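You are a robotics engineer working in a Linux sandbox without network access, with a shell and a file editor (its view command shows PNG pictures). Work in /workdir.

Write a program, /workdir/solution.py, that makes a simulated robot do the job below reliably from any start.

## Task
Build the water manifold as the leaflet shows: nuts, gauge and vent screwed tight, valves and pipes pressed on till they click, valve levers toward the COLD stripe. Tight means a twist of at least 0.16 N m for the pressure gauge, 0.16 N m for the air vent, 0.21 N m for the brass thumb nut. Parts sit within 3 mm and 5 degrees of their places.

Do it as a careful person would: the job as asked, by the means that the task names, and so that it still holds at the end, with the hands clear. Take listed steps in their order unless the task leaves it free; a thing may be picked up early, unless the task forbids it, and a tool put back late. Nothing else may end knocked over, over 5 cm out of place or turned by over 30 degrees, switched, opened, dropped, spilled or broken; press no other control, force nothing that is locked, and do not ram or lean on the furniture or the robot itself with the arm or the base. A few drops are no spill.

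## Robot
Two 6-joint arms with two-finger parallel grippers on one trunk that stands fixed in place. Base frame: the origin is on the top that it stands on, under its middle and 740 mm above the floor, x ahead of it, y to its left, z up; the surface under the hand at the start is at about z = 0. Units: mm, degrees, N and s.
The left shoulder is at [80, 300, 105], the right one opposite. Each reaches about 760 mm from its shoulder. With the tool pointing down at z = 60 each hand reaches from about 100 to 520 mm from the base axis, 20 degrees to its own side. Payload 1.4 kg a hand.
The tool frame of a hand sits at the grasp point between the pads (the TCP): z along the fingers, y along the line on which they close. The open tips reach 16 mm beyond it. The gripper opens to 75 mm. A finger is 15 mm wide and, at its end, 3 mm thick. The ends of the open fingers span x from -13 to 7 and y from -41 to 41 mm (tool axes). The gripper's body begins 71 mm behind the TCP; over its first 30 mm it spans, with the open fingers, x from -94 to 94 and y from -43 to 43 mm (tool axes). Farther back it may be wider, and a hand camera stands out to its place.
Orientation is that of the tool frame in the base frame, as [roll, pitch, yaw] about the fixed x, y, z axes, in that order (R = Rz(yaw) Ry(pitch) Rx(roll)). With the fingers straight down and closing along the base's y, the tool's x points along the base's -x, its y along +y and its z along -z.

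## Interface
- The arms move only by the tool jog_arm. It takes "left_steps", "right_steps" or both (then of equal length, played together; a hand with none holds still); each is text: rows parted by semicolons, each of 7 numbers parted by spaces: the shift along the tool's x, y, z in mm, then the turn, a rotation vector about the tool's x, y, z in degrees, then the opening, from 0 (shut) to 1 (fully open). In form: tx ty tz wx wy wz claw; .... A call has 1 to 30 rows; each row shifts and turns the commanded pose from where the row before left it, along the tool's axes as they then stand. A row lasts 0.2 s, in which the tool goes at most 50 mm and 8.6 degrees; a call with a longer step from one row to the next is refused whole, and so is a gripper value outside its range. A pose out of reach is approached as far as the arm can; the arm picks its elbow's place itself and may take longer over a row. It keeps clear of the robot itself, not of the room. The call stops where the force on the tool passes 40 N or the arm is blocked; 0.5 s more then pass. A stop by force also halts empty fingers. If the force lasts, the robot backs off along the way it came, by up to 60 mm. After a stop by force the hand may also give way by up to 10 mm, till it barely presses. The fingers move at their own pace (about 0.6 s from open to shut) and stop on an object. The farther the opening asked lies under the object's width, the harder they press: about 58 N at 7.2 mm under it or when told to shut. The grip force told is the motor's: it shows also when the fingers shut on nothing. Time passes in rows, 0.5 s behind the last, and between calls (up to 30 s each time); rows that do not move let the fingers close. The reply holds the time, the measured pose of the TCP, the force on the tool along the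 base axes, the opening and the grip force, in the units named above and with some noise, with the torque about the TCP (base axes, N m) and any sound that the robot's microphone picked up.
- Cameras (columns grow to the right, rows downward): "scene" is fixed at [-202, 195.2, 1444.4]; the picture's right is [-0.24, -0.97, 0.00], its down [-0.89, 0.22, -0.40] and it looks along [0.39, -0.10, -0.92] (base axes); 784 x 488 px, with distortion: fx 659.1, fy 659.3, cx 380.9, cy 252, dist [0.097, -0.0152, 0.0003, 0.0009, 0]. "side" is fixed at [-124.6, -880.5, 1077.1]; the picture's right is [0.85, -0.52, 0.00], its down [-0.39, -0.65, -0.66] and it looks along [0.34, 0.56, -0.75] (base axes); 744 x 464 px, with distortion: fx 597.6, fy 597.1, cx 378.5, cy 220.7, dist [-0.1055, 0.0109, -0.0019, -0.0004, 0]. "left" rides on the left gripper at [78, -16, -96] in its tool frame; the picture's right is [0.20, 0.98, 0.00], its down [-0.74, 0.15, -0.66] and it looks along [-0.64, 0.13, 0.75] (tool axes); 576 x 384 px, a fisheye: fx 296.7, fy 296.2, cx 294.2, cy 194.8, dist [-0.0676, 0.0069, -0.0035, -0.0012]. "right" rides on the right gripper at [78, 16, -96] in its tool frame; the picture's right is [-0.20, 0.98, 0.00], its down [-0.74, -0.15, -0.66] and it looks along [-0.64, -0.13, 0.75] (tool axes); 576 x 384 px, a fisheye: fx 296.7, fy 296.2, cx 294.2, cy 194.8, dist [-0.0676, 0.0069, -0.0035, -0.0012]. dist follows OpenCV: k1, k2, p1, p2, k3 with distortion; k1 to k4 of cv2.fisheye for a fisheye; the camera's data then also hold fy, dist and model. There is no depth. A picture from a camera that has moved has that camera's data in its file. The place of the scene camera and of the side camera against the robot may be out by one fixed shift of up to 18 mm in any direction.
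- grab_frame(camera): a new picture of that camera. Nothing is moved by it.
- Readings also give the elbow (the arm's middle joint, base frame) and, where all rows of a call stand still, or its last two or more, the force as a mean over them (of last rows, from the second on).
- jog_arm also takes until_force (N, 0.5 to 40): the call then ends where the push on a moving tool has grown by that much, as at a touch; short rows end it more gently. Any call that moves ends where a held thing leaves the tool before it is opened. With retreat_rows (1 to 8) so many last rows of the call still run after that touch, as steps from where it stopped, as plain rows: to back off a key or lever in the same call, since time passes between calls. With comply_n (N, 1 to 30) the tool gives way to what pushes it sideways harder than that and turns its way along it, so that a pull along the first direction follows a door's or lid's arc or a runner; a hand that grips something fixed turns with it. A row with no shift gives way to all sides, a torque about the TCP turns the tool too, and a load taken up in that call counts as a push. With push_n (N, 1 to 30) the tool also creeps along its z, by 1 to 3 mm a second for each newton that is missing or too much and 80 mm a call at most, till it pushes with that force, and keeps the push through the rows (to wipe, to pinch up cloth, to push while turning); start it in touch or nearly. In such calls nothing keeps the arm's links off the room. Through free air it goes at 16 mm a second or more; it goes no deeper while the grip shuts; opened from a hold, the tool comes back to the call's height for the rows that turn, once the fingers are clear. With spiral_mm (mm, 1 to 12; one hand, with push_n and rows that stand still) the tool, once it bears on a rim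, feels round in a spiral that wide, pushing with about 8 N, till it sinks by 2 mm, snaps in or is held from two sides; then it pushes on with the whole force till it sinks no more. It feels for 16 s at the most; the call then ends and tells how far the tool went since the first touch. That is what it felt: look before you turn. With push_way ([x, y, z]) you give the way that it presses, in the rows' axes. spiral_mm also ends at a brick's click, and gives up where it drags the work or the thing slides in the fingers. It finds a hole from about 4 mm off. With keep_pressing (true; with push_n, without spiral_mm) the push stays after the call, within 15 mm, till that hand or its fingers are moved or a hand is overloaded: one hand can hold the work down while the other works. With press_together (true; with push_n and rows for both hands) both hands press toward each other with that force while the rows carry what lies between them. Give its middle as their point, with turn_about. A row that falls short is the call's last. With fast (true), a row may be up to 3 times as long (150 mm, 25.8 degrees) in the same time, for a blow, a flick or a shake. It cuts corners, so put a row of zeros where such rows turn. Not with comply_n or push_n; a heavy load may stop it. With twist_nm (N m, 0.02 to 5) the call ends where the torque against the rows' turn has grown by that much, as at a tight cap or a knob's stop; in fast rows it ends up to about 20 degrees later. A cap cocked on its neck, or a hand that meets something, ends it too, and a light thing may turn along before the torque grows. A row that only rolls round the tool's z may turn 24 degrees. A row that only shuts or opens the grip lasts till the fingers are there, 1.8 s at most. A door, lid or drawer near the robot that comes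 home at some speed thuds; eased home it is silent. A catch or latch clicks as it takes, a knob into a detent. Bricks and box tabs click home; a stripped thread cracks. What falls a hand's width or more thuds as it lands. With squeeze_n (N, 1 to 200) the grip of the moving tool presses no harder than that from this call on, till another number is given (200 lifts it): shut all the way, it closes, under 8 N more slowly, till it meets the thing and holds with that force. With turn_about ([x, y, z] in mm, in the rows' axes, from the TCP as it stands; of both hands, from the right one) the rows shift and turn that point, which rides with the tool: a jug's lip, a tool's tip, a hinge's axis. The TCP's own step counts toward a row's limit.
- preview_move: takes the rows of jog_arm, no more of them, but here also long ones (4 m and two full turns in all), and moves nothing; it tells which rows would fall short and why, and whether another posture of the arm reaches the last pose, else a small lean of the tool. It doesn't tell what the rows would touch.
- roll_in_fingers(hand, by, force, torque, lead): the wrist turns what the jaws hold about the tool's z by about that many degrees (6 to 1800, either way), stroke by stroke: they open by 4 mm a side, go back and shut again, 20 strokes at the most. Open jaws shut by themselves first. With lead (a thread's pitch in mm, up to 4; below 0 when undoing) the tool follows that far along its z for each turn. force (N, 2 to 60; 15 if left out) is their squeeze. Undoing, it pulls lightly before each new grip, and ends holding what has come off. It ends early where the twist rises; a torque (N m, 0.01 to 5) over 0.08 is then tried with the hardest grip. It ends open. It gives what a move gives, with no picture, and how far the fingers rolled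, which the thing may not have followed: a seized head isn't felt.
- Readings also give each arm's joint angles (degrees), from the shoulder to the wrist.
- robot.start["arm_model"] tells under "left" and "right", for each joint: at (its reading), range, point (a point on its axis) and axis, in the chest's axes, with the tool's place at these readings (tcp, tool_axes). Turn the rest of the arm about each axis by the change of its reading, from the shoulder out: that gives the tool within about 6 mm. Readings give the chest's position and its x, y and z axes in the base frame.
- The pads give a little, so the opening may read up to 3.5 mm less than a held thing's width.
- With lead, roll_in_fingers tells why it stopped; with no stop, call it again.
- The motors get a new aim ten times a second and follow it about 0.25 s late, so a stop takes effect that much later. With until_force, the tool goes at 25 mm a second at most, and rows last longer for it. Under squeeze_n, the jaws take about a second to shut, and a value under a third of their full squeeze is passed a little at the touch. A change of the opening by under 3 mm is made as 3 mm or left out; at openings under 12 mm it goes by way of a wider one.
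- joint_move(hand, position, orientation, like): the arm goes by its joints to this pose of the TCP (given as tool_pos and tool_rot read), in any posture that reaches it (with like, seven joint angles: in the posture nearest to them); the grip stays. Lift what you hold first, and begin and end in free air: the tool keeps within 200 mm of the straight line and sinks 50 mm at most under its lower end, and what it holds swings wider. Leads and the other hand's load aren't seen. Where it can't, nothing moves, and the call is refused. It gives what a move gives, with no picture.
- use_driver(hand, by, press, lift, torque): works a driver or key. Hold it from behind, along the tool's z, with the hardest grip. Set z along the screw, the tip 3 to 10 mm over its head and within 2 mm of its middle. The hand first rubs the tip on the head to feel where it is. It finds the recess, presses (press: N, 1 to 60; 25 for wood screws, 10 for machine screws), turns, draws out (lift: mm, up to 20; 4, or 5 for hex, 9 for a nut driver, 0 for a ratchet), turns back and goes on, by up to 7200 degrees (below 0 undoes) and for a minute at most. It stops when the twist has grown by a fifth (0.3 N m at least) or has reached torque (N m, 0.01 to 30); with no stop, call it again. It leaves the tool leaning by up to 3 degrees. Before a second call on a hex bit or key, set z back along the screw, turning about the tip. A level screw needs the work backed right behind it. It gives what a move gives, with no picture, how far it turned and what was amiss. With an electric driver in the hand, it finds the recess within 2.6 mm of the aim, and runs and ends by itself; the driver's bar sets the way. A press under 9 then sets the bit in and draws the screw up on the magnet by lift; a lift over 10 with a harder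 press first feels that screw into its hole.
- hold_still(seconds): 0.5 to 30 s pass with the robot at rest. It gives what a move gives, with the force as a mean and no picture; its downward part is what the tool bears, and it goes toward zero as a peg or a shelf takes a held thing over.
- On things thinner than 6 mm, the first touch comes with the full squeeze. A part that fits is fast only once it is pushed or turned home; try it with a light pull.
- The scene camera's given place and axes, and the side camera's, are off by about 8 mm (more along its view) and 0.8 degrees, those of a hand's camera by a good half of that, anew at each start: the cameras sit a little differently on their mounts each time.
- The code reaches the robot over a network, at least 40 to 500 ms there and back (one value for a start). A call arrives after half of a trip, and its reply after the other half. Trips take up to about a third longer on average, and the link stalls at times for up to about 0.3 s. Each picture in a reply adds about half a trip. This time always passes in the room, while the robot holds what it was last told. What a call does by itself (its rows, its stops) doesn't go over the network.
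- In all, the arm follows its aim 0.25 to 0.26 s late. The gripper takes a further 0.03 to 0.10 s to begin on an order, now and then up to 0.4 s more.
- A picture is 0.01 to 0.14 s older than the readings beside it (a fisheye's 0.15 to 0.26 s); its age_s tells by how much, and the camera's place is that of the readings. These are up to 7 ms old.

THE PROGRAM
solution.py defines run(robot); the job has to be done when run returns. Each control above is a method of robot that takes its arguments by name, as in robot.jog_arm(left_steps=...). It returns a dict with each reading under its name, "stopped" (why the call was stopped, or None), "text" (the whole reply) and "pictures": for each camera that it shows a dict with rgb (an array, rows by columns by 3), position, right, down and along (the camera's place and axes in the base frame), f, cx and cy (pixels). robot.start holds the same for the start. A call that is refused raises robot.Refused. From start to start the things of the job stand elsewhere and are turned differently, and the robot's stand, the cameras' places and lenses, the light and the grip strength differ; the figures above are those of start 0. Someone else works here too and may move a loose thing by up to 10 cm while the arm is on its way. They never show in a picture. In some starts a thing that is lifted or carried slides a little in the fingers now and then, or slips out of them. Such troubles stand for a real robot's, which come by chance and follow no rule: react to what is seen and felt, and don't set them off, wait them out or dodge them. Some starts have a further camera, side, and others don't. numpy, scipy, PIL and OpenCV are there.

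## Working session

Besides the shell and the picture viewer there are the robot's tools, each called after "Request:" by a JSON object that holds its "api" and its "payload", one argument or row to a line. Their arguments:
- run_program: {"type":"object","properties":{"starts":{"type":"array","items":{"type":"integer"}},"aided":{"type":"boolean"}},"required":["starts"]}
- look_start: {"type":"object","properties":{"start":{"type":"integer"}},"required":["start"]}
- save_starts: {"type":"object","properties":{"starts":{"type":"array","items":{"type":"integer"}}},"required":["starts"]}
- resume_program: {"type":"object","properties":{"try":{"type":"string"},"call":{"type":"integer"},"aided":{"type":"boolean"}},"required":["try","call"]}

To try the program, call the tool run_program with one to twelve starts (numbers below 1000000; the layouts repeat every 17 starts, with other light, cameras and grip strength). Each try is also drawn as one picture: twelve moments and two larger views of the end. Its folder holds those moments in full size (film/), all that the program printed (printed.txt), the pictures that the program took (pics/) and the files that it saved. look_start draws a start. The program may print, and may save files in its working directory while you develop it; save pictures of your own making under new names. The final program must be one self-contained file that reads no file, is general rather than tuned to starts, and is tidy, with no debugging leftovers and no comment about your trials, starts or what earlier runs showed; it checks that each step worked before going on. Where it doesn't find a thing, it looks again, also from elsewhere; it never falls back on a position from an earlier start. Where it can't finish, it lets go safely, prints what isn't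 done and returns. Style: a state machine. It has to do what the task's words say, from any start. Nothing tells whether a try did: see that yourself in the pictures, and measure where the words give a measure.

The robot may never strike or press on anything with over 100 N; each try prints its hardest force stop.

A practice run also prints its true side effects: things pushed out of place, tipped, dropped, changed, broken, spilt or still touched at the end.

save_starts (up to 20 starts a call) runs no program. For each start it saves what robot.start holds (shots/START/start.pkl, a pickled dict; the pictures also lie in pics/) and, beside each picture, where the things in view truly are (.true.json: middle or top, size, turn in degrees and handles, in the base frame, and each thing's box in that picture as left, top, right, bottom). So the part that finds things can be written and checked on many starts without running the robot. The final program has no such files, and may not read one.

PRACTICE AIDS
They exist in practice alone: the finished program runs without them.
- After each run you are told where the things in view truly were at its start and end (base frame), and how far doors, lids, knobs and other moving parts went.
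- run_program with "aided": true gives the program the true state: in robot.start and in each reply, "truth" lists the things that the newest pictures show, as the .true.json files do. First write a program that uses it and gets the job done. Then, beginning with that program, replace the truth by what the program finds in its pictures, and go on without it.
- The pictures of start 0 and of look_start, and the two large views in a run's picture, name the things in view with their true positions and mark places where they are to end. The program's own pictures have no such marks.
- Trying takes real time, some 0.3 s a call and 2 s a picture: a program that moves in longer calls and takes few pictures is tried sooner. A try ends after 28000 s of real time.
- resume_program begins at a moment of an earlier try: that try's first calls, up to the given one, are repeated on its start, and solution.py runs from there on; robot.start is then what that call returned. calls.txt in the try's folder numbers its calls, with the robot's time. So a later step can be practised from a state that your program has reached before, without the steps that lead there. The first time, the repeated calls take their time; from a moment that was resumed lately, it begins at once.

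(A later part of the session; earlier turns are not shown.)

```bash
cd /workdir && ls runs | tail -15 && wc -l runs/015_*/say.txt && cat runs/015_start69/say.txt | cut -c1-220 | head -150
```

```text
014_start56
014_start58
014_start66
015_start69
015_start70
015_start71
015_start72
015_start73
015_start74
015_start75
015_start76
015_start78
015_start80
015_start82
015_start84
   252 runs/015_start69/say.txt
   232 runs/015_start70/say.txt
   212 runs/015_start71/say.txt
   338 runs/015_start72/say.txt
   250 runs/015_start73/say.txt
   250 runs/015_start74/say.txt
   159 runs/015_start75/say.txt
   282 runs/015_start76/say.txt
   313 runs/015_start78/say.txt
   334 runs/015_start80/say.txt
   353 runs/015_start82/say.txt
   289 runs/015_start84/say.txt
  3264 total
[0] RISE  
[7] CHART  
[7] CALIBRATE  
[37] CALIBRATE  
[68]    plate [301.1, 95.4, -89.2] errors [-0.4, 0.1, -0.2, -0.5, -1.1, -0.2, 0.6, 0.8, 1.6, 0.2, -0.7, -1.4, -0.0, 0.5, -0.2, 1.1, 1.3, 0.7, -0.6, 0.8, 2.7, -0.1, -1.0, -1.3]
[68]    stock red valve [138, 112, 11] 0.70, blue valve [471, 63, 11] 0.57, blue valve [504, -5, 11] 0.47, gauge [592, 67, 20] 0.38, red valve [205, -145, 11] 0.65, clamp [482, 234, 6] 0.59, blue valve [478, -72, 11] 0.5
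[68]    cpu 12
[91] SEARCH right lacking ['clamp', 'nut', 'gauge', 'red bar', 'blue bar'] -> CHOOSE
[102] SEARCH right lacking ['clamp', 'nut', 'gauge', 'red bar', 'blue bar'] -> CHOOSE
[112] SEARCH right lacking ['clamp', 'nut', 'gauge'] -> CHOOSE
[121] SEARCH left lacking ['clamp', 'nut', 'gauge'] -> CHOOSE
[125] SEARCH left lacking ['clamp', 'nut', 'gauge'] -> CHOOSE
[131] SEARCH left lacking ['clamp', 'nut', 'gauge'] -> CHOOSE
[135] SEARCH left lacking ['clamp', 'gauge'] -> CHOOSE
[142] SEARCH left lacking ['clamp', 'gauge'] -> CHOOSE
[146] SEARCH left lacking ['clamp', 'gauge'] -> CHOOSE
[156] SEARCH right lacking ['clamp', 'gauge'] -> CHOOSE
[160] SEARCH right lacking ['clamp', 'gauge'] -> CHOOSE
[170] SEARCH right lacking ['clamp', 'gauge'] -> CHOOSE
[174] SEARCH right lacking ['clamp', 'gauge'] -> CHOOSE
[184] SEARCH right lacking ['clamp', 'gauge'] -> CHOOSE
[193] SEARCH right lacking ['clamp', 'gauge'] -> CHOOSE
[197] SEARCH right lacking ['clamp', 'gauge'] -> CHOOSE
[201] SEARCH right lacking ['clamp', 'gauge'] -> CHOOSE
[211] SEARCH left lacking ['gauge'] -> CHOOSE
[215] SEARCH left lacking ['gauge'] -> CHOOSE
[226] SEARCH left lacking ['gauge'] -> CHOOSE
[230] SEARCH left lacking ['gauge'] -> CHOOSE
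[240] SEARCH right lacking ['gauge'] -> CHOOSE
[245] SEARCH right lacking [] -> CHOOSE
[245]    stock red valve [138, 112, 11] 0.70, blue valve [473, 64, 11] 0.57, blue valve [506, -5, 11] 0.54, gauge [592, 67, 20] 0.38, red valve [203, -144, 11] 0.65, clamp [481, 236, 6] 0.71, blue valve [479, -73, 11] 0.
[245] INSPECT 0:red bar ([435.1, 343.7, 27.2], 0.6)
[255] PICK 0:red bar ([435.1, 344.2, 27.3], 0.79)
[255]    route left grip 3  tilt 0 finish 0 onward 0
[269]    #35 took q0.79 [435.0, 345.2, 27.6] width 25.8 F [-1.3, -0.4, -6.0]
[269] CARRY 0:red bar 
[269]    #36 feel 0.63 [-0.6, -0.2, -1.1] [-0.2, 0.1, -0.1]
[269] ENTER 0:red bar 
[274]    #37 feel 0.66 [-0.1, 0.0, 0.0] [-0.1, -0.1, 0.0]
[274]    #37 seat [('assembly', 0.89, 277)] [0.3, 0.0, -0.3, 0.2, 0.1, -0.0]
[279]    peck [1.2, -1.9, 20.0] tilt 1 F [2.2, 0.2, 3.0]
[288]    peck [-0.8, -0.2, 11.8] tilt 0 F [0.5, 0.8, -3.1]
[289]    laid True [1.4, 1.8, 5.5]
[294] CHECK 0:red bar 
[294]    #38 seat [('assembly', 0.87, 590)] [-0.0, 0.1, 0.8, 0.1, 0.1, -0.1]
[294]    placed? fit 0.78 n368 share 0.41 vis 0.70 [-1.3, -0.3, 0.9, 0.2, 0.1, -0.2] turned 0 fast True
[294]    truth red banded manifold bar [8.6, 36.9, 41.0] 0 0 [14.0, 68.0] plate [301.0, 95.0] -89.0
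[294] INSPECT 1:blue bar ([462.7, 414.6, 27.9], 0.73)
[298] PICK 1:blue bar ([462.8, 415.5, 27.6], 0.76)
[298]    route left grip 3  tilt 0 finish 0 onward 0
[311]    #40 took q0.76 [462.8, 415.5, 27.6] width 25.8 F [-1.4, 0.4, -5.6]
[311] CARRY 1:blue bar 
[311]    #41 feel 0.59 [-0.2, -0.2, -2.4] [-0.1, -0.1, -0.2]
[311] ENTER 1:blue bar 
[316]    #42 feel 0.67 [-0.0, 0.0, 0.0] [-0.0, -0.0, 0.0]
[316]    #42 seat [('assembly', 0.71, 588)] [-0.5, 0.6, 1.1, 0.2, 0.0, -0.0]
[321]    peck [-0.0, -1.0, 12.1] tilt 0 F [-0.3, 0.4, -2.1]
[323]    laid True [0.6, -0.4, 0.6]
[328] CHECK 1:blue bar 
[328]    #43 seat [('assembly', 0.75, 722)] [0.1, -0.2, 0.7, -0.1, -0.0, -0.1]
[328]    placed? fit 0.77 n380 share 0.40 vis 0.70 [0.7, 0.5, 0.9, 0.1, 0.3, 0.1] turned 0 fast True
[328]    truth blue banded manifold bar [9.4, -37.2, 41.0] 0 0 [14.0, 68.0] plate [301.0, 95.0] -89.0
[328] PICK 2:clamp ([479.3, 231.0, 5.9], 0.9)
[328]    route left grip 4  tilt 0 finish 0 onward 0
[340]    #44 took q0.90 [481.2, 232.7, 5.9] width 21.0 F [-0.7, 1.1, -2.5]
[340] CARRY 2:clamp 
[340]    #45 feel 0.83 [1.8, 0.3, -1.9] [-0.3, -0.1, 0.0]
[340] ENTER 2:clamp 
[346]    #46 feel 0.90 [0.0, 0.0, 0.0] [-0.1, -0.1, 0.1]
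[346]    #46 seat [('assembly', 0.64, 794)] [-0.1, -0.7, 1.1, -0.6, 0.4, 0.2]
[351]    peck [1.7, -1.9, 22.9] tilt 0 F [2.7, -1.0, 13.1]
[359]    peck [-0.5, -0.9, 23.0] tilt 0 F [2.4, 0.2, 12.0]
[367]    peck [-0.7, 0.2, 23.0] tilt 1 F [3.6, -0.2, 12.5]
[372]    peck [0.8, -0.4, 11.4] tilt 1 F [0.4, 0.0, 0.8]
[373]    laid True [-0.1, 0.5, -0.9]
[378] CHECK 2:clamp 
[378]    #47 seat [('assembly', 0.54, 1051)] [0.2, -0.1, 1.0, -0.6, 0.5, 0.1]
[378]    placed? fit 0.76 n80 share 0.90 vis 1.00 [-0.1, -0.0, -0.4, -0.0, 0.1, 0.1] turned 0 fast True
[378]    truth clamp bar [-127.0, -0.8, 48.0] 0 0 [42.0, 54.0] plate [301.0, 95.0] -89.0
[378] PICK 3:clamp ([418.6, 563.6, 11.9], 0.66)
[378]    route left grip 48  tilt 15 finish 999 onward 83
[384] INSPECT 3:clamp ([418.6, 563.6, 11.9], 0.66)
[390]   ## Setback the clamp is not made out 
[390] Setback in state INSPECT: the clamp is not made out
[390] RECOVER 3:clamp 
[390] INSPECT 3:clamp ([418.6, 563.6, 11.9], 0.66)
[393] PICK 3:clamp ([421.2, 561.8, 16.0], 0.5)
[393]    route left grip 57  tilt 15 finish 999 onward 84
[410]   ## Setback the fingers did not get hold of the clamp 
[410] Setback in state PICK: the fingers did not get hold of the clamp
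[410] RECOVER 3:clamp 
[410] INSPECT 3:clamp ([421.2, 561.8, 16.0], 0.0)
[417] PICK 3:clamp ([418.1, 566.9, 20.7], 0.54)
[417]    route left grip 7  tilt 39 finish 3 onward 3
[436]   ## Setback the fingers did not get hold of the clamp 
[436] Setback in state PICK: the fingers did not get hold of the clamp
[436] RECOVER 3:clamp 
[436] INSPECT 3:clamp ([419.7, 566.7, 12.7], 0.0)
[442] PICK 3:clamp ([418.6, 568.2, 20.5], 0.67)
[442]    route left grip 7  tilt 20 finish 3 onward 3
[458]    #55 took q0.67 [420.2, 567.4, 16.1] width 21.0 F [-0.2, -1.1, -2.1]
[458] CARRY 3:clamp 
[458]    #56 feel 0.63 [2.1, 0.5, 3.9] [-0.9, -3.1, 1.1]
[458] ENTER 3:clamp 
[465]    #57 feel 0.77 [0.3, -0.0, -0.1] [0.0, -0.3, -0.3]
[465]    #57 seat [('assembly', 0.64, 681)] [0.1, 1.2, -0.2, -0.3, 0.5, 0.3]
[472]    peck [0.0, -2.2, 24.9] tilt 27 F [0.6, -1.9, 8.5]
[480]    peck [-1.4, 0.6, 10.2] tilt 26 F [1.5, -1.4, 1.9]
[481]    laid True [0.6, -0.6, 0.8]
[486] CHECK 3:clamp 
[486]    #58 seat [('assembly', 0.51, 1052)] [0.5, 0.6, 0.6, -0.4, 0.4, 0.3]
[486]    placed? fit 0.68 n88 share 0.83 vis 0.98 [-0.5, 0.5, -0.2, 0.4, 0.2, -0.0] turned 0 fast True
[486]    truth clamp bar [128.0, -1.2, 48.0] -179 0 [42.0, 54.0] plate [301.0, 95.0] -89.0
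[486] PICK 5:nut ([300.4, 602.1, 7.0], 0.9)
[486]    route left grip 5  tilt 0 finish 2 onward 2
[505]    #59 took q0.90 [300.5, 601.4, 7.4] width 25.3 F [1.4, 1.6, -1.6]
[505] CARRY 5:nut 
[505]    #60 feel 0.78 [-1.3, 0.0, -0.8] [-0.1, -0.2, 0.2]
[505] ENTER 5:nut 
[514]    #61 feel 0.70 [0.2, 0.1, -0.2] [-0.1, -0.0, -0.2]
[514]    #61 seat [('assembly', 0.66, 800)] [0.5, -0.7, 0.7, -0.1, -0.1, -0.3]
[520]    peck [-0.0, -1.8, 12.2] tilt 1 F [3.7, -2.7, 6.5]
[528]    peck [1.1, 0.8, 6.8] tilt 0 F [1.3, -1.0, 4.1]
[532]    stroke lag 1.2 off [2.0, 0.3, -0.6] w 25.2 turned 0 M 0.08 {} 
[532]    screwed on 100.0 [2.0, 0.3, 6.7]
[537] CHECK 5:nut 
[537]    #62 seat [('assembly', 0.56, 786)] [0.0, 0.6, 1.4, -0.3, 0.3, 0.1]
[537]    placed? fit 0.65 n61 share 0.85 vis 1.00 [-0.1, -0.2, 0.0, -0.0, -0.1, -0.0] turned 100 fast False
[537]    truth brass thumb nut [128.0, -0.2, 68.0] -55 0 [61.0, 75.0] plate [301.0, 95.0] -89.0
[537] FASTEN 5:nut 
[537]    strokes left tilt 0 span 205.0
[542]    #63 seat [('assembly', 0.63, 856)] [0.2, -0.3, 1.3, 0.0, -0.2, -0.2]
[556]    stroke lag 1.4 off [2.4, 0.9, 1.3] w 25.1 turned 100 M 0.06 {'twist_nm': 0.21} 
[572]    stroke lag 1.3 off [0.8, -0.3, -3.2] w 26.8 turned 304 M 0.04 {'twist_nm': 0.21} 
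[588]    stroke lag 1.3 off [0.9, 0.2, -3.2] w 25.1 turned 507 M 0.04 {'twist_nm': 0.21} 
[602]    stroke lag 1.9 off [0.4, -0.4, -4.0] w 26.8 turned 711 M 0.06 {'twist_nm': 0.21} 
[618]    stroke lag 1.8 off [0.3, 0.3, -4.3] w 25.1 turned 914 M -0.05 {'twist_nm': 0.21} 
[634]    stroke lag 2.0 off [0.5, -0.1, -4.1] w 26.8 turned 1117 M 0.05 {'twist_nm': 0.21} 
[650]    stroke lag 1.8 off [0.3, -0.4, -3.9] w 25.1 turned 1320 M 0.09 {'twist_nm': 0.21} 
[666]    stroke lag 1.8 off [0.7, -0.1, -3.7] w 27.0 turned 1524 M 0.05 {'twist_nm': 0.21} 
[681]    stroke lag 2.6 off [2.8, 1.8, -3.2] w 25.2 turned 1727 M 0.0 {'twist_nm': 0.21} 
[689]    ! ['screw_down', 'probing', 'sweep'] stopped in row 7 (left hand): the torque grew by the amount asked; the commanded pose is now the measured one
[689]    stroke lag 45.2 off [-5.0, -7.8, -2.3] w 26.8 turned 1929 M -0.01 {'twist_nm': 0.294} stopped in row 7 (left hand): the torque grew by the amount 
[694]    ! ['screw_down', 'probing', 'sweep'] stopped in row 7 (left hand): the torque grew by the amount asked; the commanded pose is now the measured one
[694]    stroke lag 46.2 off [-1.6, -2.6, -2.6] w 26.2 turned 1940 M -0.06 {'twist_nm': 0.294} stopped in row 7 (left hand): the torque grew by the amount 
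[698] CHECK 5:nut 
[698]    #64 seat [('assembly', 0.56, 913)] [0.3, -0.0, 0.6, 0.2, -0.1, -0.1]
[698]    placed? fit 0.78 n65 share 0.92 vis 1.00 [-0.2, 0.7, 0.6, -0.1, 0.0, 0.3] turned 1950 fast True
[698]    truth brass thumb nut [128.0, -0.2, 62.0] -92 0 [55.0, 69.0] plate [301.0, 95.0] -89.0
[698] PICK 7:gauge ([179.1, -329.3, 20.0], 0.45)
```

```bash
cd /workdir && tail -n +150 runs/015_start69/say.txt | cut -c1-200
```

```text
[698] PICK 7:gauge ([179.1, -329.3, 20.0], 0.45)
[698]    route right grip 23  tilt 35 finish 54 onward 22
[710] PICK 7:gauge ([188.6, -300.0, 18.8], 0.53)
[710]    route right grip 12  tilt 0 finish 1 onward 1
[717] INSPECT 7:gauge ([188.6, -300.0, 18.8], 0.53)
[722]   ## Setback the gauge is not made out 
[722] Setback in state INSPECT: the gauge is not made out
[722] RECOVER 7:gauge 
[722] INSPECT 7:gauge ([188.6, -300.0, 18.8], 0.53)
[727]   ## Setback the gauge is not made out 
[727] Setback in state INSPECT: the gauge is not made out
[727] RECOVER 7:gauge 
[727] INSPECT 7:gauge ([592.4, 66.8, 19.9], 0.38)
[737]   ## Setback the gauge is not made out 
[737] Setback in state INSPECT: the gauge is not made out
[737] RECOVER 7:gauge 
[737] PICK 6:vent ([484.8, -205.3, 22.7], 0.63)
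[737]    route right grip 51  tilt 1 finish 999 onward 47
[758]    #70 took q0.82 [484.8, -205.1, 23.8] width 28.2 F [3.0, 1.0, -1.2]
[758] CARRY 6:vent 
[758]    #71 feel 0.67 [0.8, -0.0, -1.5] [-0.0, -0.2, -0.2]
[758]    stop at [120.0, -138.0, 15.0]
[765]    #72 feel 0.77 [0.1, -0.1, -0.0] [0.0, -0.1, -0.6]
[775] PICK 6:vent ([117.2, -112.2, 15.0], 0.45)
[775]    route right grip 24  tilt 30 finish 59 onward 24
[790]    #73 took q0.79 [114.3, -111.9, 16.2] width 28.8 F [0.1, -0.1, -2.8]
[790] CARRY 6:vent 
[790]    #74 feel 0.67 [0.3, -0.1, -0.7] [0.1, 0.1, -0.1]
[790]    stop at [190.0, 0.0, 0.0]
[798]    #75 feel 0.61 [0.9, 0.4, -1.5] [-0.3, 1.4, 0.3]
[800]    anchor False
[800]   ## Setback the right hand met something 
[800] Setback in state CARRY: the right hand met something
[800] RECOVER 6:vent 
[802] CARRY 6:vent 
[802]    #76 feel 0.68 [0.4, 0.1, -0.3] [-0.1, 1.2, 0.1]
[802]    stop at [280.0, -202.0, 15.0]
[810]    #77 feel 0.73 [-0.7, -0.1, 1.2] [0.1, -0.8, 0.4]
[818] PICK 6:vent ([279.5, -226.8, 15.0], 0.45)
[818]    route right grip 23  tilt 35 finish 54 onward 24
[830]    #78 took q0.87 [279.3, -227.9, 18.6] width 28.5 F [0.2, -0.2, -2.5]
[830] CARRY 6:vent 
[830]    #79 feel 0.80 [0.1, 0.1, -0.4] [-0.1, 0.5, 0.5]
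[830]    stop at [300.0, -170.0, 0.0]
[836]    #80 feel 0.70 [0.4, 0.2, -0.3] [-0.1, 0.4, 0.3]
[845] PICK 6:vent ([300.6, -169.7, 27.2], 0.45)
[845]    route right grip 12  tilt 0 finish 3 onward 3
[862]    #81 took q0.87 [302.9, -171.7, 28.3] width 28.3 F [-0.7, -0.7, -3.7]
[862] CARRY 6:vent 
[862]    #82 feel 0.78 [0.4, -0.1, -0.6] [0.7, -0.0, 0.0]
[862] ENTER 6:vent 
[868]    #83 feel 0.68 [-0.4, -0.2, 0.9] [-0.1, -0.0, -0.3]
[868]    #83 seat [('assembly', 0.6, 799), ('red bar', 0.65, 391)] [-0.5, -0.4, 1.5, 0.0, -0.1, -0.2]
[873]    peck [-0.1, 0.2, 4.6] tilt 1 F [5.1, 3.7, 6.0]
[876]    stroke lag 0.7 off [-0.6, 0.9, -0.1] w 28.3 turned 0 M 0.05 {} 
[876]    screwed on 70.0 [-1.0, 0.8, 4.3]
[881] CHECK 6:vent 
[881]    #84 seat [('assembly', 0.59, 752), ('red bar', 0.49, 151)] [-1.1, -0.8, -0.7, -0.3, 0.0, 0.0]
[881]    placed? fit 0.78 n110 share 0.73 vis 1.00 [-0.5, -0.3, 3.0, -0.1, -0.0, -0.1] turned 70 fast False
[881]    truth air vent [82.7, 36.6, 81.0] 34 0 [53.0, 108.0] plate [301.0, 95.0] -89.0
[881] FASTEN 6:vent 
[881]    strokes left tilt 0 span 205.0
[890]    #85 seat [('assembly', 0.68, 927), ('red bar', 0.65, 251)] [-0.6, -0.1, 0.4, 0.0, -0.0, -0.1]
[904]    stroke lag 1.5 off [3.7, -0.2, -3.1] w 28.6 turned 70 M 0.08 {'twist_nm': 0.16} 
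[921]    stroke lag 1.6 off [2.4, -1.1, -4.5] w 28.9 turned 274 M 0.04 {'twist_nm': 0.16} 
[937]    stroke lag 1.7 off [1.1, -1.6, -4.6] w 28.6 turned 477 M 0.02 {'twist_nm': 0.16} 
[953]    stroke lag 1.8 off [1.1, -1.3, -4.4] w 28.3 turned 680 M 0.08 {'twist_nm': 0.16} 
[968]    ! ['screw_down', 'probing', 'sweep'] stopped in row 27 (left hand): the torque grew by the amount asked; the commanded pose is now the measured one
[968]    stroke lag 25.0 off [0.4, -0.0, -4.7] w 28.3 turned 883 M -0.22 {'twist_nm': 0.16} stopped in row 27 (left hand): the torque grew by the amount
[974]    ! ['screw_down', 'probing', 'sweep'] stopped in row 4 (left hand): the torque grew by the amount asked; the commanded pose is now the measured one
[974]    stroke lag 53.8 off [0.7, -1.7, -2.4] w 28.3 turned 1064 M -0.16 {'twist_nm': 0.22399999999999998} stopped in row 4 (left hand): the torque grew by the amount 
[979]    ! ['screw_down', 'probing', 'sweep'] stopped in row 5 (left hand): the torque grew by the amount asked; the commanded pose is now the measured one
[979]    stroke lag 52.3 off [0.5, 0.3, -2.6] w 28.2 turned 1066 M -0.09 {'twist_nm': 0.22399999999999998} stopped in row 5 (left hand): the torque grew by the amount 
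[983]    STRIP TEST
[983]    strokes left tilt 0 span 205.0
[985]    #86 seat [('assembly', 0.68, 973), ('red bar', 0.59, 254)] [0.5, 0.4, 0.5, -0.3, 0.0, -0.0]
[991]    ! ['screw_down', 'probing', 'sweep'] stopped in row 3 (left hand): the torque grew by the amount asked; the commanded pose is now the measured one
[991]    stroke lag 56.1 off [1.3, -0.5, -3.3] w 28.5 turned 1620 M -0.11 {'twist_nm': 0.12} stopped in row 3 (left hand): the torque grew by the amount 
[996]    ! ['screw_down', 'probing', 'sweep'] stopped in row 5 (left hand): the torque grew by the amount asked; the commanded pose is now the measured one
[996]    stroke lag 50.8 off [0.5, -0.7, -3.3] w 28.3 turned 1620 M -0.16 {'twist_nm': 0.3} stopped in row 5 (left hand): the torque grew by the amount 
[1001]    ! ['screw_down', 'probing', 'sweep'] stopped in row 5 (left hand): the torque grew by the amount asked; the commanded pose is now the measured one
[1001]    stroke lag 53.1 off [1.2, 0.2, -4.1] w 28.8 turned 1625 M -0.01 {'twist_nm': 0.4} stopped in row 5 (left hand): the torque grew by the amount 
[1006]    ! ['screw_down', 'probing', 'sweep'] stopped in row 6 (left hand): the torque grew by the amount asked; the commanded pose is now the measured one
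[1006]    stroke lag 51.5 off [1.5, 0.0, -2.2] w 28.8 turned 1628 M -0.01 {'twist_nm': 0.55} stopped in row 6 (left hand): the torque grew by the amount 
[1015]    stroke lag 6.1 off [5.1, 0.0, -3.0] w 28.5 turned 1633 M 0.96 {} 
[1024]    stroke lag 6.1 off [4.5, -0.1, -2.3] w 28.5 turned 1683 M 0.86 {} 
[1034]    stroke lag 5.6 off [4.9, 0.6, -3.5] w 28.3 turned 1732 M 0.75 {} 
[1039] FINISH 6:vent 
[1043] Not done: the nut of panel 4 is not fitted.
[1043] Not done: the gauge of panel 5 is not fitted.
[1043] Not done: the red valve of panel 6 is not fitted.
[1043] Not done: the red valve of panel 6 is not fitted.
[1043] Not done: the red valve of panel 6 is not fitted.
[1043] Not done: the blue valve of panel 7 is not fitted.
[1043] Not done: the blue valve of panel 7 is not fitted.
[1043] Not done: the blue valve of panel 7 is not fitted.
[1043] Not done: the red pipe of panel 8 is not fitted.
[1043] Not done: the red pipe of panel 8 is not fitted.
[1043] Not done: the red pipe of panel 8 is not fitted.
[1043] Not done: the blue pipe of panel 8 is not fitted.
[1043] Not done: the blue pipe of panel 8 is not fitted.
[1043] Not done: the blue pipe of panel 8 is not fitted.
[1043] END cpu 76 MB 204 pics 86
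```

```bash
cd /workdir && cat src/12_machine.py src/11_joints.py
```

```text
# ------------------------------------------------------------------------- the state machine

MOST_SETBACKS, MOST_ROBOT_SECONDS, MOST_REAL_SECONDS = 16, 4300.0, 25000.0
KNOWN_FLOOR, MOST_SKEW, MOST_MISSES = 48.0, 2.4, 3


class State(enum.Enum):
    RISE = "take the hands up"
    CHART = "chart the table with the fixed camera"
    SURVEY = "find the plate"
    CALIBRATE = "look at the plate from all round, to learn where the arms and cameras truly are"
    CHOOSE = "choose the next step of the leaflet and a part for it"
    SEARCH = "look where missing parts may lie"
    INSPECT = "look closely at the chosen part"
    PICK = "take the chosen part"
    CARRY = "take the held part toward its seat, or to a stop on the table for another grip"
    ENTER = "bring the held part onto its seat"
    CHECK = "see that the part is on its seat"
    FASTEN = "screw or press a placed part home"
    ALIGN = "turn a valve's lever to where it belongs"
    RELOCATE = "find the plate again"
    RECOVER = "take stock after a setback"
    FINISH = "put down what is held, take the hands away and tell what is not done"
    END = "nothing more to do"


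class Job:
    """Each state is run by the method of its name, which returns the next state."""

    def __init__(self, robot):
        self.robot, self.crew, self.began = robot, Fitter(robot), time.monotonic()
        self.bench = self.crew.bench
        self.troubles = (Setback, robot.Refused, ValueError, IndexError, cv2.error)
        self.step = self.part = self.route = self.groping = self.attempt = self.calibration = None
        self.overviews, self.shots, self.inspected = [], [], set()
        self.shown_plate, self.charted, self.skew = None, False, 0.0
        self.setbacks = self.searches = self.picks = self.misses = 0

    def run(self):
        state = State.RISE
        while state is not State.END:
            try:
                state = getattr(self, state.name.lower())()
            except self.troubles as trouble:
                print(f"Setback in state {state.name}: {trouble}")
                self.setbacks += 1
                state = State.RELOCATE if isinstance(trouble, Astray) else State.RECOVER
            if state is not State.END and self.exhausted():
                state = State.FINISH

    def exhausted(self):
        return (self.setbacks > MOST_SETBACKS or time.monotonic() - self.began > MOST_REAL_SECONDS
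                or self.crew.busy.reply["time_s"] > MOST_ROBOT_SECONDS)

    def nearest_hands(self, place):
        return sorted(self.crew.hands,
                      key=lambda hand: norm(place - shoulder(hand.side)) - 60 * (hand is self.crew.busy))

    def rise(self):
        crew = self.crew
        self.overviews = [crew.overview(self.robot.start["pictures"]["scene"])]
        for hand in crew.hands:
            hand.follow([hand.q, raised(hand.q, 35), PARKED], lambda postures: True)
        return State.CHART

    def chart(self):
        crew, self.charted = self.crew, True
        self.overviews.append(crew.overview(self.robot.grab_frame(camera="scene")["pictures"]["scene"]))
        for view in self.overviews:
            self.bench.chart.note(view, [], 5.0)
        self.bench.plate = self.shown_plate = spot_plate(self.overviews)
        return State.CHOOSE

    def survey(self):
        hand = self.crew.go_exploring()
        if hand is None:
            return self.search_anew()
        view = self.crew.look(hand)
        self.bench.chart.note(view, [])
        self.bench.plate = spot_plate([view])
        return State.CHOOSE

    def calibrate(self):
        crew, bench, centre = self.crew, self.bench, self.bench.plate[:3, 3]
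        hand, *later = [hand for hand in self.nearest_hands(centre) if not hand.calibrated]
        shots, good = [], 0
        for bearing in np.arange(-90, 151, 60) + 25 * self.setbacks:
            if crew.go_and_face([hand], centre, (260, 340, 450), 25, bearing):
                shots.append((hand, hand.picture(), hand.q, hand.slack))
        hand.find_mount([shot[1] for shot in shots])
        if later:
            bench.plate = spot_plate(crew.view_of(*shot) for shot in shots[::2])
            if bench.plate is None:
                raise Setback("the plate is not where it seemed to be")
            self.calibration = Calibration(crew.hands, bench.plate)
        for shot in shots:
            view = crew.view_of(*shot)
            found = fit_plate(view, PLATE.solids, self.calibration.plate)
            good += found.score > 0.66 and self.calibration.update(hand, *shot[2:], view, found)
        if good < 2 and self.setbacks < 2:
            raise Setback(f"the {hand.name} camera does not make out the plate")
        bench.plate, hand.calibrated = self.calibration.plate, True
        self.shots += shots
        if not later:
            self.chart_anew()
        return State.CHOOSE

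    def chart_anew(self):
        """Goes through all pictures so far again, now that it is known from where they were taken."""
        bench = self.bench
        bench.chart = Chart()
        for view in self.overviews:
            if self.shown_plate is not None and gap(self.shown_plate, bench.plate)[0] < 60:
                view.pose = shift(*(bench.plate - self.shown_plate)[:3, 3]) @ view.pose
            bench.chart.note(view, bench.built(), 5.0)
        for shot in self.shots:
            bench.absorb(self.crew.view_of(*shot), 520)
        self.overviews, self.shots, self.setbacks = [], [], 0

    def choose(self):
        bench, todo = self.bench, [step for step in self.bench.steps if not step.done]
        if not self.charted:
            return State.CHART
        if bench.plate is None:
            return State.SURVEY
        if not all(hand.calibrated for hand in self.crew.hands):
            return State.CALIBRATE
        if not todo:
            return State.FINISH
        step = min(todo, key=lambda step: (step.panel, not step.placed, step.failures // 3,
                                           step.kind is VENT, -norm((bench.plate @ step.seat)[:2, 3])))
        self.step, self.picks = step, self.picks * (step is self.step)
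        if step.placed:
            return State.CHECK if step.fast else State.FASTEN
        self.part = min(bench.parts(step.kind), default=None, key=lambda part: (
            part.failures // 2, not bench.on_plate(part), shoulder_range(part.centre) - 200 * part.quality))
        if self.crew.floor > KNOWN_FLOOR and any(bench.lacking(other.kind, SURE) > 0 for other in todo):
            return State.SEARCH
        self.crew.floor = KNOWN_FLOOR
        return State.SEARCH if bench.lacking(step.kind) > 0 else self.fetch()

    def fetch(self):
        part = self.part
        return State.PICK if part.quality >= SURE and part.kind.radius < 100 and not part.failures else State.INSPECT

    def search(self):
        bench, hand = self.bench, self.crew.go_exploring()
        if hand is not None:
            bench.absorb(self.crew.look(hand), 560)
            return State.CHOOSE
        self.crew.floor = KNOWN_FLOOR
        if self.part is not None and (self.part.quality > 0 or not self.part.failures):
            return self.fetch()
        self.part = next((part for part in bench.loose if part not in self.inspected and part.failures < 2
                          and (part.quality < SURE or bench.lacking(part.kind) < 0)), None)
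        return self.search_anew() if self.part is None else State.INSPECT

    def search_anew(self):
        self.searches += 1
        self.bench.chart.interest = 1.0 * in_workspace(CHART)
        return State.CHOOSE if self.searches < 4 else State.FINISH

    def inspect(self):
        crew, bench, part = self.crew, self.bench, self.part
        size = 60 * (part.kind.radius > 100 or part.hole is not None)
        hand = crew.go_and_face(self.nearest_hands(part.centre), part.centre, size + np.array([200, 250, 320, 400]),
                                15 + 12 * (part.failures % 2), 110 * part.failures if part.failures else None)
        if hand is not None and part in bench.absorb(crew.look(hand), 470):
            self.inspected.add(part)
            return State.PICK if part.kind is self.step.kind else State.CHOOSE
        if part not in bench.loose:
            return State.CHOOSE
        if part.failures % 3 == 2 and not part.hole:
            bench.lose(part)
        raise Setback(f"the {part.kind.name} is not made out")

    def pick(self):
        crew, bench, part, kind = self.crew, self.bench, self.part, self.part.kind
        self.picks += 1
        if self.picks % 7 == 0:
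            raise Setback(f"the {kind.name} gets no nearer to its seat")
        bench.find_top(part)
        self.route = Route(bench, crew.hands, part, self.step, bold=part.failures > 2)
        choice = self.route.pick(crew.busy)
        if choice is None:
            if part in self.inspected:
                raise Setback(f"there is no way to grip the {kind.name}")
            return State.INSPECT
        hand, skew, symmetry, grip = choice
        aligned, planned = part.pose @ symmetry, part.askew(skew) @ symmetry @ kind.grips[grip]
        self.attempt = hand, planned
        crew.go_above(hand, hovering(hand.arm, planned, top_of(kind, part.pose)),
                      widest_opening(self.route.terrains[hand], planned, kind.widths[grip]))
        seen = part in bench.absorb(crew.look(hand), 240)
        if part not in bench.loose:
            return State.CHOOSE
        if not seen and part not in self.inspected:
            return State.INSPECT
        part.turn_toward(aligned, kind.symmetries)
        tool = part.askew(skew) @ kind.grips[grip]
        terrain = self.route.terrain(hand)
        cramped = pose_costs(terrain, lifted(tool, np.arange(3.0)), kind.widths[grip] - np.array([0, 2, 3]), 0.0,
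                             draw_of(part) - 3).min() >= NEVER
        if cramped or max(gap(tool, planned)) > 16:
            self.inspected.add(part)
            return State.PICK
        self.inspected.discard(part)
        crew.take(hand, part, skew, grip, terrain)
        self.groping, self.attempt, self.misses = None, None, MOST_MISSES * skew.any()
        return State.CARRY

    def carry(self):
        crew, hold, step = self.crew, self.crew.hold, self.step
        crew.look(hold.hand)
        unclear = hold.score < 0.3 and self.picks < 3
        stop, symmetry = self.route.put(hold.hand, hold.grasp, hold.width, self.misses < MOST_MISSES and not unclear)
        hold.grasp = hold.grasp @ inv(symmetry)
        if stop is None:
            return State.ENTER
        self.attempt = hold.hand, hold.tool_for(stop[0])
        crew.set_down(*stop)
        self.attempt = None
        return State.PICK if hold.part.quality >= SURE and not unclear else State.INSPECT

    def enter(self):
        crew, hold, step, joint = self.crew, self.crew.hold, self.step, self.step.joint
        self.misses += 1
        if joint.way == "screw":
            crew.face_thread(step)
        before, tool = hold.grasp, hold.tool_for(self.bench.plate @ step.seat)
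        self.attempt = hold.hand, tool
        crew.go_above(hold.hand, leaned(hold.hand.arm, shift(z=joint.entry + 6) @ tool))
        view = crew.look(hold.hand)
        seat, (slid, swung) = crew.sight_seat(view, step), gap(before, hold.grasp)
        if slid > 4 or swung > 6:
            self.groping = self.attempt = None
            return State.CARRY
        if self.groping is None or slid > 1.5:
            self.groping = Groping(joint.play, seat[:3, 3] - view.eye)
        for _ in range(4):
            felt = crew.peck(joint, seat, self.groping)
            if felt is not None:
                if {"lay": crew.lay, "press": crew.press, "screw": crew.screw_on}[joint.way](step, felt):
                    step.placed, self.attempt = True, None
                    crew.release([step])
                    return State.CHECK
                crew.back_off(joint, hold.tool_for(felt))
        self.attempt = None
        raise Setback(f"the {step.kind.name} does not go onto its seat")

    def check(self):
        bench, step = self.bench, self.step
        sighting, off = self.crew.see_placed(step)
        if sighting.refuted and sighting.fit.score < 0.45:
            step.placed, step.fast, step.turned, step.fastenings, self.part = False, False, 0.0, 0, None
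            bench.drop(step.kind, sighting.centre)
            raise Setback(f"the {step.kind.name} is not on its seat")
        if not step.fast:
            return State.FASTEN
        if step.kind in VALVES.values() and abs(off[5]) > MOST_SKEW and step.fastenings < 3:
            self.skew = off[5]
            return State.ALIGN
        return self.tick_off()

    def fasten(self):
        step = self.step
        step.fastenings += 1
        if step.fastenings > 3:
            return self.tick_off()
        (self.crew.screw_down if step.joint.way == "screw" else self.crew.thumb)(step)
        return State.CHECK

    def align(self):
        self.step.fastenings += 1
        self.crew.align(self.step, self.skew)
        return State.CHECK

    def tick_off(self):
        bench, step = self.bench, self.step
        step.done, self.crew.plate_confirmed, self.part, bench.mishaps = True, False, None, []
        self.setbacks = self.searches = self.picks = 0
        for hand in self.crew.hands:
            hand.arm.wariness = 0.0
        if all(other.placed for other in bench.steps if other.kind is step.kind):
            for surplus in bench.parts(step.kind):
                bench.lose(surplus)
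        return State.CHOOSE

    def relocate(self):
        crew, bench, centre = self.crew, self.bench, self.bench.plate[:3, 3]
        hands = [crew.hold.hand] if crew.hold else self.nearest_hands(centre)
        hand = crew.go_and_face(hands, centre, (360, 430, 500), 25, 70 * (self.setbacks - 1))
        if hand is None:
            raise Setback("no camera gets a view of the plate")
        view = crew.look(hand)
        found = max((fit_plate(view, bench.assembly(), T) for T in (bench.plate, spot_plate([view])) if T is not None),
                    key=lambda each: each.score)
        if found.score < 0.42:
            raise Astray("the plate is not made out")
        bench.plate, crew.plate_confirmed = levelled(found.pose), True
        return State.RECOVER

    def recover(self):
        crew, bench, hold = self.crew, self.bench, self.crew.hold
        for failed in (self.step, self.part):
            if failed is not None:
                failed.failures += 1
        bench.mishaps += [self.attempt] * (self.attempt is not None)
        self.attempt = None
        if hold is not None:
            hold.hand.play([hold.hand.aim], rest=True)
            if not hold.empty:
                self.route = Route(bench, crew.hands, hold.part, self.step)
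                return State.CARRY
            bench.drop(hold.part.kind, hold.pose[:3, 3])
            crew.hold = None
            hold.hand.carry(0.0, np.zeros(3))
        if crew.busy.opening == 0:
            crew.busy.relax()
            crew.busy.set_opening(opening_for(crew.busy.width, 15))
        return State.CHOOSE

    def finish(self):
        crew = self.crew
        for action in (self.put_away, crew.let_go, *(functools.partial(crew.park, hand) for hand in crew.hands)):
            try:
                action()
            except self.troubles as trouble:
                print(f"Setback while clearing up: {trouble}")
        undone = [step for step in self.bench.steps if not step.fast]
        for step in undone:
            print(f"Not done: the {step.kind.name} of panel {step.panel} is not {'fast' if step.placed else 'fitted'}.")
        if not undone:
            print("The manifold is built.")
        return State.END

    def put_away(self):
        hold = self.crew.hold
        if hold is not None and not hold.empty:
            stop, symmetry = self.route.put(hold.hand, hold.grasp, hold.width, seat_allowed=False)
            hold.grasp = hold.grasp @ inv(symmetry)
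            self.crew.set_down(*stop)


def run(robot):
    Job(robot).run()


# ------------------------------------------------------------------------- making the joints

OFFSETS = grid(*[np.arange(-6, 6.1, 0.5)] * 2)
PRESSES, THUMB_PRESSES = (22.0, 29.0, 36.0), (26.0, 34.0, 50.0)
LONGEST_STROKE, TRIAL_STROKE, TIGHTENING = 205.0, 56.0, 1.4


class Groping:
    """Where a hole may lie about the place at which it was seen, given where a part has not gone in."""

    def __init__(self, play, sight):
        along = OFFSETS @ unit(sight[:2])
        spread = (along / 1.5) ** 2 + (norm(OFFSETS) ** 2 - along ** 2) / 1.1 ** 2
        self.play, self.chances = play, (1 + spread / 4) ** -3.0

    def best(self):
        return OFFSETS[(sigmoid((self.play - norm(OFFSETS[:, None] - OFFSETS)) / 0.45) @ self.chances).argmax()]

    def missed(self, offset):
        self.chances *= 1 - 0.85 * sigmoid((self.play - norm(OFFSETS - offset)) / 0.35)


class Fitter(Crew):
    """A crew that can bring parts onto their seats and make them fast."""

    def sight_seat(self, view, step):
        """A step's seat as a close view has it, which is what counts for the hand that took the view."""
        bench = self.bench
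        found = fit(view, bench.assembly([step]), bench.plate, belief(bench.plate, (3, 3, 1.5), (0.3, 0.3, 0.8)),
                    [part.body for part in bench.loose], (12, 7, 4, 2, 2))
        if found.score < 0.36:
            if not self.plate_confirmed:
                raise Astray("the plate is not where it was")
            return bench.plate @ step.seat
        bench.plate = levelled(bench.plate @ twist(0.4 * untwist(inv(bench.plate) @ found.pose)))
        if step.carrier is None:
            return found.pose @ step.seat
        kind, carrier = step.carrier.kind, found.pose @ step.carrier.seat
        prior = belief(carrier, (0.5, 0.5, 0.15), (0.1, 0.1, 2.0 if kind.radius < 50 else 0.15))
        rest = [(bench.assembly([step, step.carrier]), found.pose)]
        refined = fit(view, kind.solids, carrier, prior, rest, (5, 3, 2))
        return (refined.pose if refined.score > 0.4 else carrier) @ inv(step.carrier.seat) @ step.seat

    def see_placed(self, step):
        """What the busy hand's camera makes of a placed part."""
        view = self.look(self.busy)
        pose = self.sight_seat(view, step) @ shift(z=step.rise)
        prior = belief(pose, (1.5, 1.5, 3.0), (1.0, 1.0, 4.0))
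        found = fit(view, step.kind.solids, pose, prior, self.bench.bodies([step]), (8, 5, 3, 2))
        return Sighting(Evidence(view), step.kind, found), untwist(inv(pose) @ found.pose)

    def foot(self, seat):
        """Where the held part's foot is, from its seat along the world's axes."""
        return (self.hold.pose - seat)[:3, 3]

    def peck(self, joint, seat, groping):
        """Tries once to lower the held part onto its seat. Returns the seat as felt, or None."""
        hand, offset = self.hold.hand, groping.best()
        tool = shift(*offset) @ self.hold.tool_for(seat)
        if norm(hand.settle(shift(z=joint.entry + 3) @ tool, 1.2, 2)[:2]) > 5:
            raise Setback(f"the {hand.name} hand does not come to rest over the seat")
        hand.glide(shift(z=joint.probe) @ tool, 3.5)
        foot = self.foot(seat)
        groping.missed(foot[:2])
        if foot[2] < joint.caught and norm(foot[:2] - offset) < joint.play + 4:
            return shift(*foot[:2]) @ seat
        self.back_off(joint, tool)
        return None

    def back_off(self, joint, tool):
        self.hold.hand.glide(leaned(self.hold.hand.arm, shift(z=joint.entry + 8) @ tool), 6)

    def lay(self, step, seat):
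        """Lowers a part that is in its guides all the way. Tells whether it stays on its seat."""
        self.hold.hand.glide(shift(z=-2) @ self.hold.tool_for(seat @ shift(step.joint.bias)), 5)
        step.fast = self.foot(seat)[2] < 8
        return step.fast

    def bear_down(self, hand, point, forces, slipped):
        """Presses harder and harder at a point of the tool until something clicks, and tells whether it did."""
        clicks, last = hand.clicks, 4.0
        for force in forces:
            stopped = hand.exert(-UP * np.linspace(last, force, 5)[1:, None], point)
            last = force
            if stopped or hand.clicks > clicks or slipped():
                break
        if not stopped:
            hand.exert(-UP * np.linspace(last, 0, 3)[1:, None], point)
        return hand.clicks > clicks

    def press(self, step, seat):
        """Presses the held part home, or leaves that to the fingertips if the hand leans too much for it.

        A valve that slides all the way and does not click is upside down.
        """
        hold, hand, clicks = self.hold, self.hold.hand, self.hold.hand.clicks
        hand.glide(shift(z=1) @ hold.tool_for(seat), 4)
        step.fast, slack = hand.clicks > clicks, self.foot(seat)[2] < 3.5 and not step.kind.round
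        if step.fast or tilt_of(hand.tool) > 26:
            return True
        point = apply(hold.grasp, step.kind.middle * UP)
        step.fast = self.bear_down(hand, point, PRESSES, lambda: self.foot(seat)[2] < -11)
        if slack and not step.fast:
            self.back_off(step.joint, hold.tool_for(seat))
            hold.grasp = hold.grasp @ step.kind.over
            hold.part.turn_by(step.kind.over)
            raise Setback(f"the {step.kind.name} is upside down")
        return True

    def face_thread(self, step):
        """Turns the held part's frame to where the longest first stroke begins."""
        hold, seat = self.hold, self.bench.plate @ step.seat @ shift(z=step.rise)
        start, span = longest_arc(self.terrain(hold.hand), seat, inv(hold.grasp), hold.width,
                                  top_of(step.kind, seat), step.joint.entry + 6 - step.rise)
        hold.grasp, hold.span = hold.grasp @ turn("z", -start), np.clip(span, 10, LONGEST_STROKE)

    def screw_on(self, step, seat):
        """Gives the held part its first turn, and tells by a light pull whether the thread has taken it."""
        hold, hand = self.hold, self.hold.hand
        turns = np.linspace(0, hold.span, int(hold.span / 8) + 2)
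        hand.sweep(hold.tool_for(shift(z=step.rise) @ seat @ turn("z", -turns)), 3.0)
        before = hand.tool
        if hold.span > 140:
            hand.glide(leaned(hand.arm, shift(z=6.5) @ before), 3)
            if hand.tool[2, 3] - before[2, 3] > 3.8:
                hand.glide(leaned(hand.arm, shift(z=step.joint.entry + 8 - step.rise) @ before), 6)
                raise Setback(f"the thread has not taken the {step.kind.name}")
        step.turned = hold.span
        return True

    def face_step(self, hand, step, above, opening):
        """Goes above a placed part with empty fingers, and returns its seat as seen from there."""
        self.go_above(hand, above, opening)
        seat = self.sight_seat(self.look(hand), step)
        hand.opening = opening
        return seat

    def come_over(self, step, holds, width, height, opening=None, extra_costs=0.0):
        """Brings empty fingers to a height over the best of some holds on a placed part. Returns hand and pose."""
        tools = self.bench.plate @ step.seat @ holds
        terrains = [self.terrain(hand, [step]) for hand in self.hands]
        costs = np.array([pose_costs(terrain, lifted(tools, GRIP_SLACK), width, 0.0, height) + extra_costs
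                          + 3 * (hand is not self.busy) for hand, terrain in zip(self.hands, terrains)])
        if costs.min() >= NEVER:
            raise Setback(f"no finger gets to the {step.kind.name}")
        k, best = np.unravel_index(costs.argmin(), costs.shape)
        if opening is None:
            opening = widest_opening(terrains[k], tools[best], width)
        tool = self.face_step(self.hands[k], step, shift(z=height) @ tools[best], opening) @ holds[best]
        self.hands[k].settle(shift(z=height) @ tool, 1.5, 2)
        return self.hands[k], tool

    def thumb(self, step):
        """Presses a placed part home from above with the fingertips, which stay apart over a valve's bore."""
        yaw, tilt = grid(range(0, 360, 15), (0, 8, 16, 24, 32)).T
        holds = shift(z=step.kind.top) @ turn("z", yaw) @ turn("y", 180 - tilt) @ shift(*-FINGERTIP)
        height, opening = step.joint.entry + 4, 0 if step.kind.round else 14
        hand, tool = self.come_over(step, holds, opening, height, opening, tilt / 6)
        clicks = hand.clicks
        hand.glide(tool, 4)
        step.fast = hand.clicks > clicks or self.bear_down(hand, FINGERTIP, THUMB_PRESSES, lambda: False)
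        hand.set_opening(0)
        hand.glide(shift(z=height) @ tool, 8, rest=True)
        hand.set_opening(opening_for(30, WIDE_GAP))

    def align(self, step, yaw):
        """Turns a valve on its stub until its lever points straight at the cold stripe."""
        kind, height = step.kind, 34.0
        holds = kind.grips[(kind.widths == kind.widths[0]) & (tilt_of(kind.grips) < 21)]
        hand, tool = self.come_over(step, turn("z", yaw) @ holds, kind.widths[0], height)
        opening = hand.opening
        try:
            if not hand.glide(tool):
                hand.set_opening(0)
                start, centre = hand.tool, apply(hand.tool, (-1.0, 0.0, 4.0))
                hand.sweep(np.array([turned_about(centre, -angle * UP) @ start for angle in np.linspace(0, yaw, 6)]))
        finally:
            self.withdraw(hand, opening, shift(z=height) @ tool)

    def best_strokes(self, step):
        """The hand and the hold that turn a placed part the farthest at a stroke, and that arc."""
        kind, options = step.kind, []
        seat = self.bench.plate @ step.seat @ shift(z=GRIP_SLACK)
        for hand in self.hands:
            terrain = self.terrain(hand, [step])
            for hold, width in zip(kind.grips, kind.widths):
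                if tilt_of(hold) < 21:
                    start, span = longest_arc(terrain, seat, hold, width, top_of(kind, seat) + step.rise, step.rise)
                    span = min(span, LONGEST_STROKE)
                    merit = span - 3 * tilt_of(hold) + 10 * (hand is self.busy)
                    options += [(merit, hand, turn("z", start) @ hold, width, span)] * bool(span >= 30)
        if not options:
            raise Setback(f"no hand can turn the {kind.name}")
        return max(options, key=lambda option: option[0])[1:]

    def screw_down(self, step):
        """Runs a placed part down its thread, stroke by stroke, until it has withstood the twist thrice running."""
        hand, hold, width, span = self.best_strokes(step)
        terrain, joint = self.terrain(hand, [step]), step.joint
        running, trying = np.linspace(0, span, int(span / 8) + 2), np.linspace(0, min(span, TRIAL_STROKE), 28)

        def tools(seat, turns):
            return shift(z=step.rise) @ seat @ turn("z", -turns) @ hold

        def above(tool):
            return hovering(hand.arm, tool, top_of(step.kind, seat) + step.rise)

        seat, firm = self.bench.plate @ step.seat, 0
        opening = min(widest_opening(terrain, lifted(tool, GRIP_SLACK), width) for tool in tools(seat, running))
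        seat = seen = self.face_step(hand, step, above(tools(seat, 0.0)), opening)
        hand.settle(above(tools(seat, 0.0)), 1.8, 2)
        try:
            hand.glide(tools(seat, 0.0))
            for _ in range(int(360 * max(joint.turns + 1 - step.turned / 360, 0) / span) + 9):
                angles = trying if firm or step.turned > 360 * (joint.turns + 1) else running
                hand.opening = 0
                stopped = hand.sweep(tools(seat, angles), 2.0,
                                     twist_nm=joint.torque * (TIGHTENING if angles is trying else 1.0))
                if abs(hand.width - width) > 5:
                    raise Setback(f"the {step.kind.name} is not between the fingers")
                half = angles[-1] / 2
                reached = max(wrap(heading(tools(seat, half)[:3, 1]) - heading(hand.tool[:3, 1])) + half, 0)
                step.turned += reached
                drift = (hand.tool @ inv(hold) - seat)[:2, 3]
                firm = firm + 1 if stopped and ("twist" in stopped or "torque" in stopped) else int(norm(drift) > 4)
                step.fast = firm >= (3 if step.turned > 0.6 * 360 * joint.turns else 6)
                if step.fast:
                    break
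                if not stopped and not firm:
                    seat = shift(*np.clip((seat - seen)[:2, 3] + 0.35 * drift, -4, 4)) @ seen
                hand.opening = opening
                hand.sweep(tools(seat, np.r_[np.linspace(max(reached, 8), 6, int(reached / 15) + 2), 2, 0]), fast=True)
        finally:
            self.withdraw(hand, opening, above(hand.tool))
```

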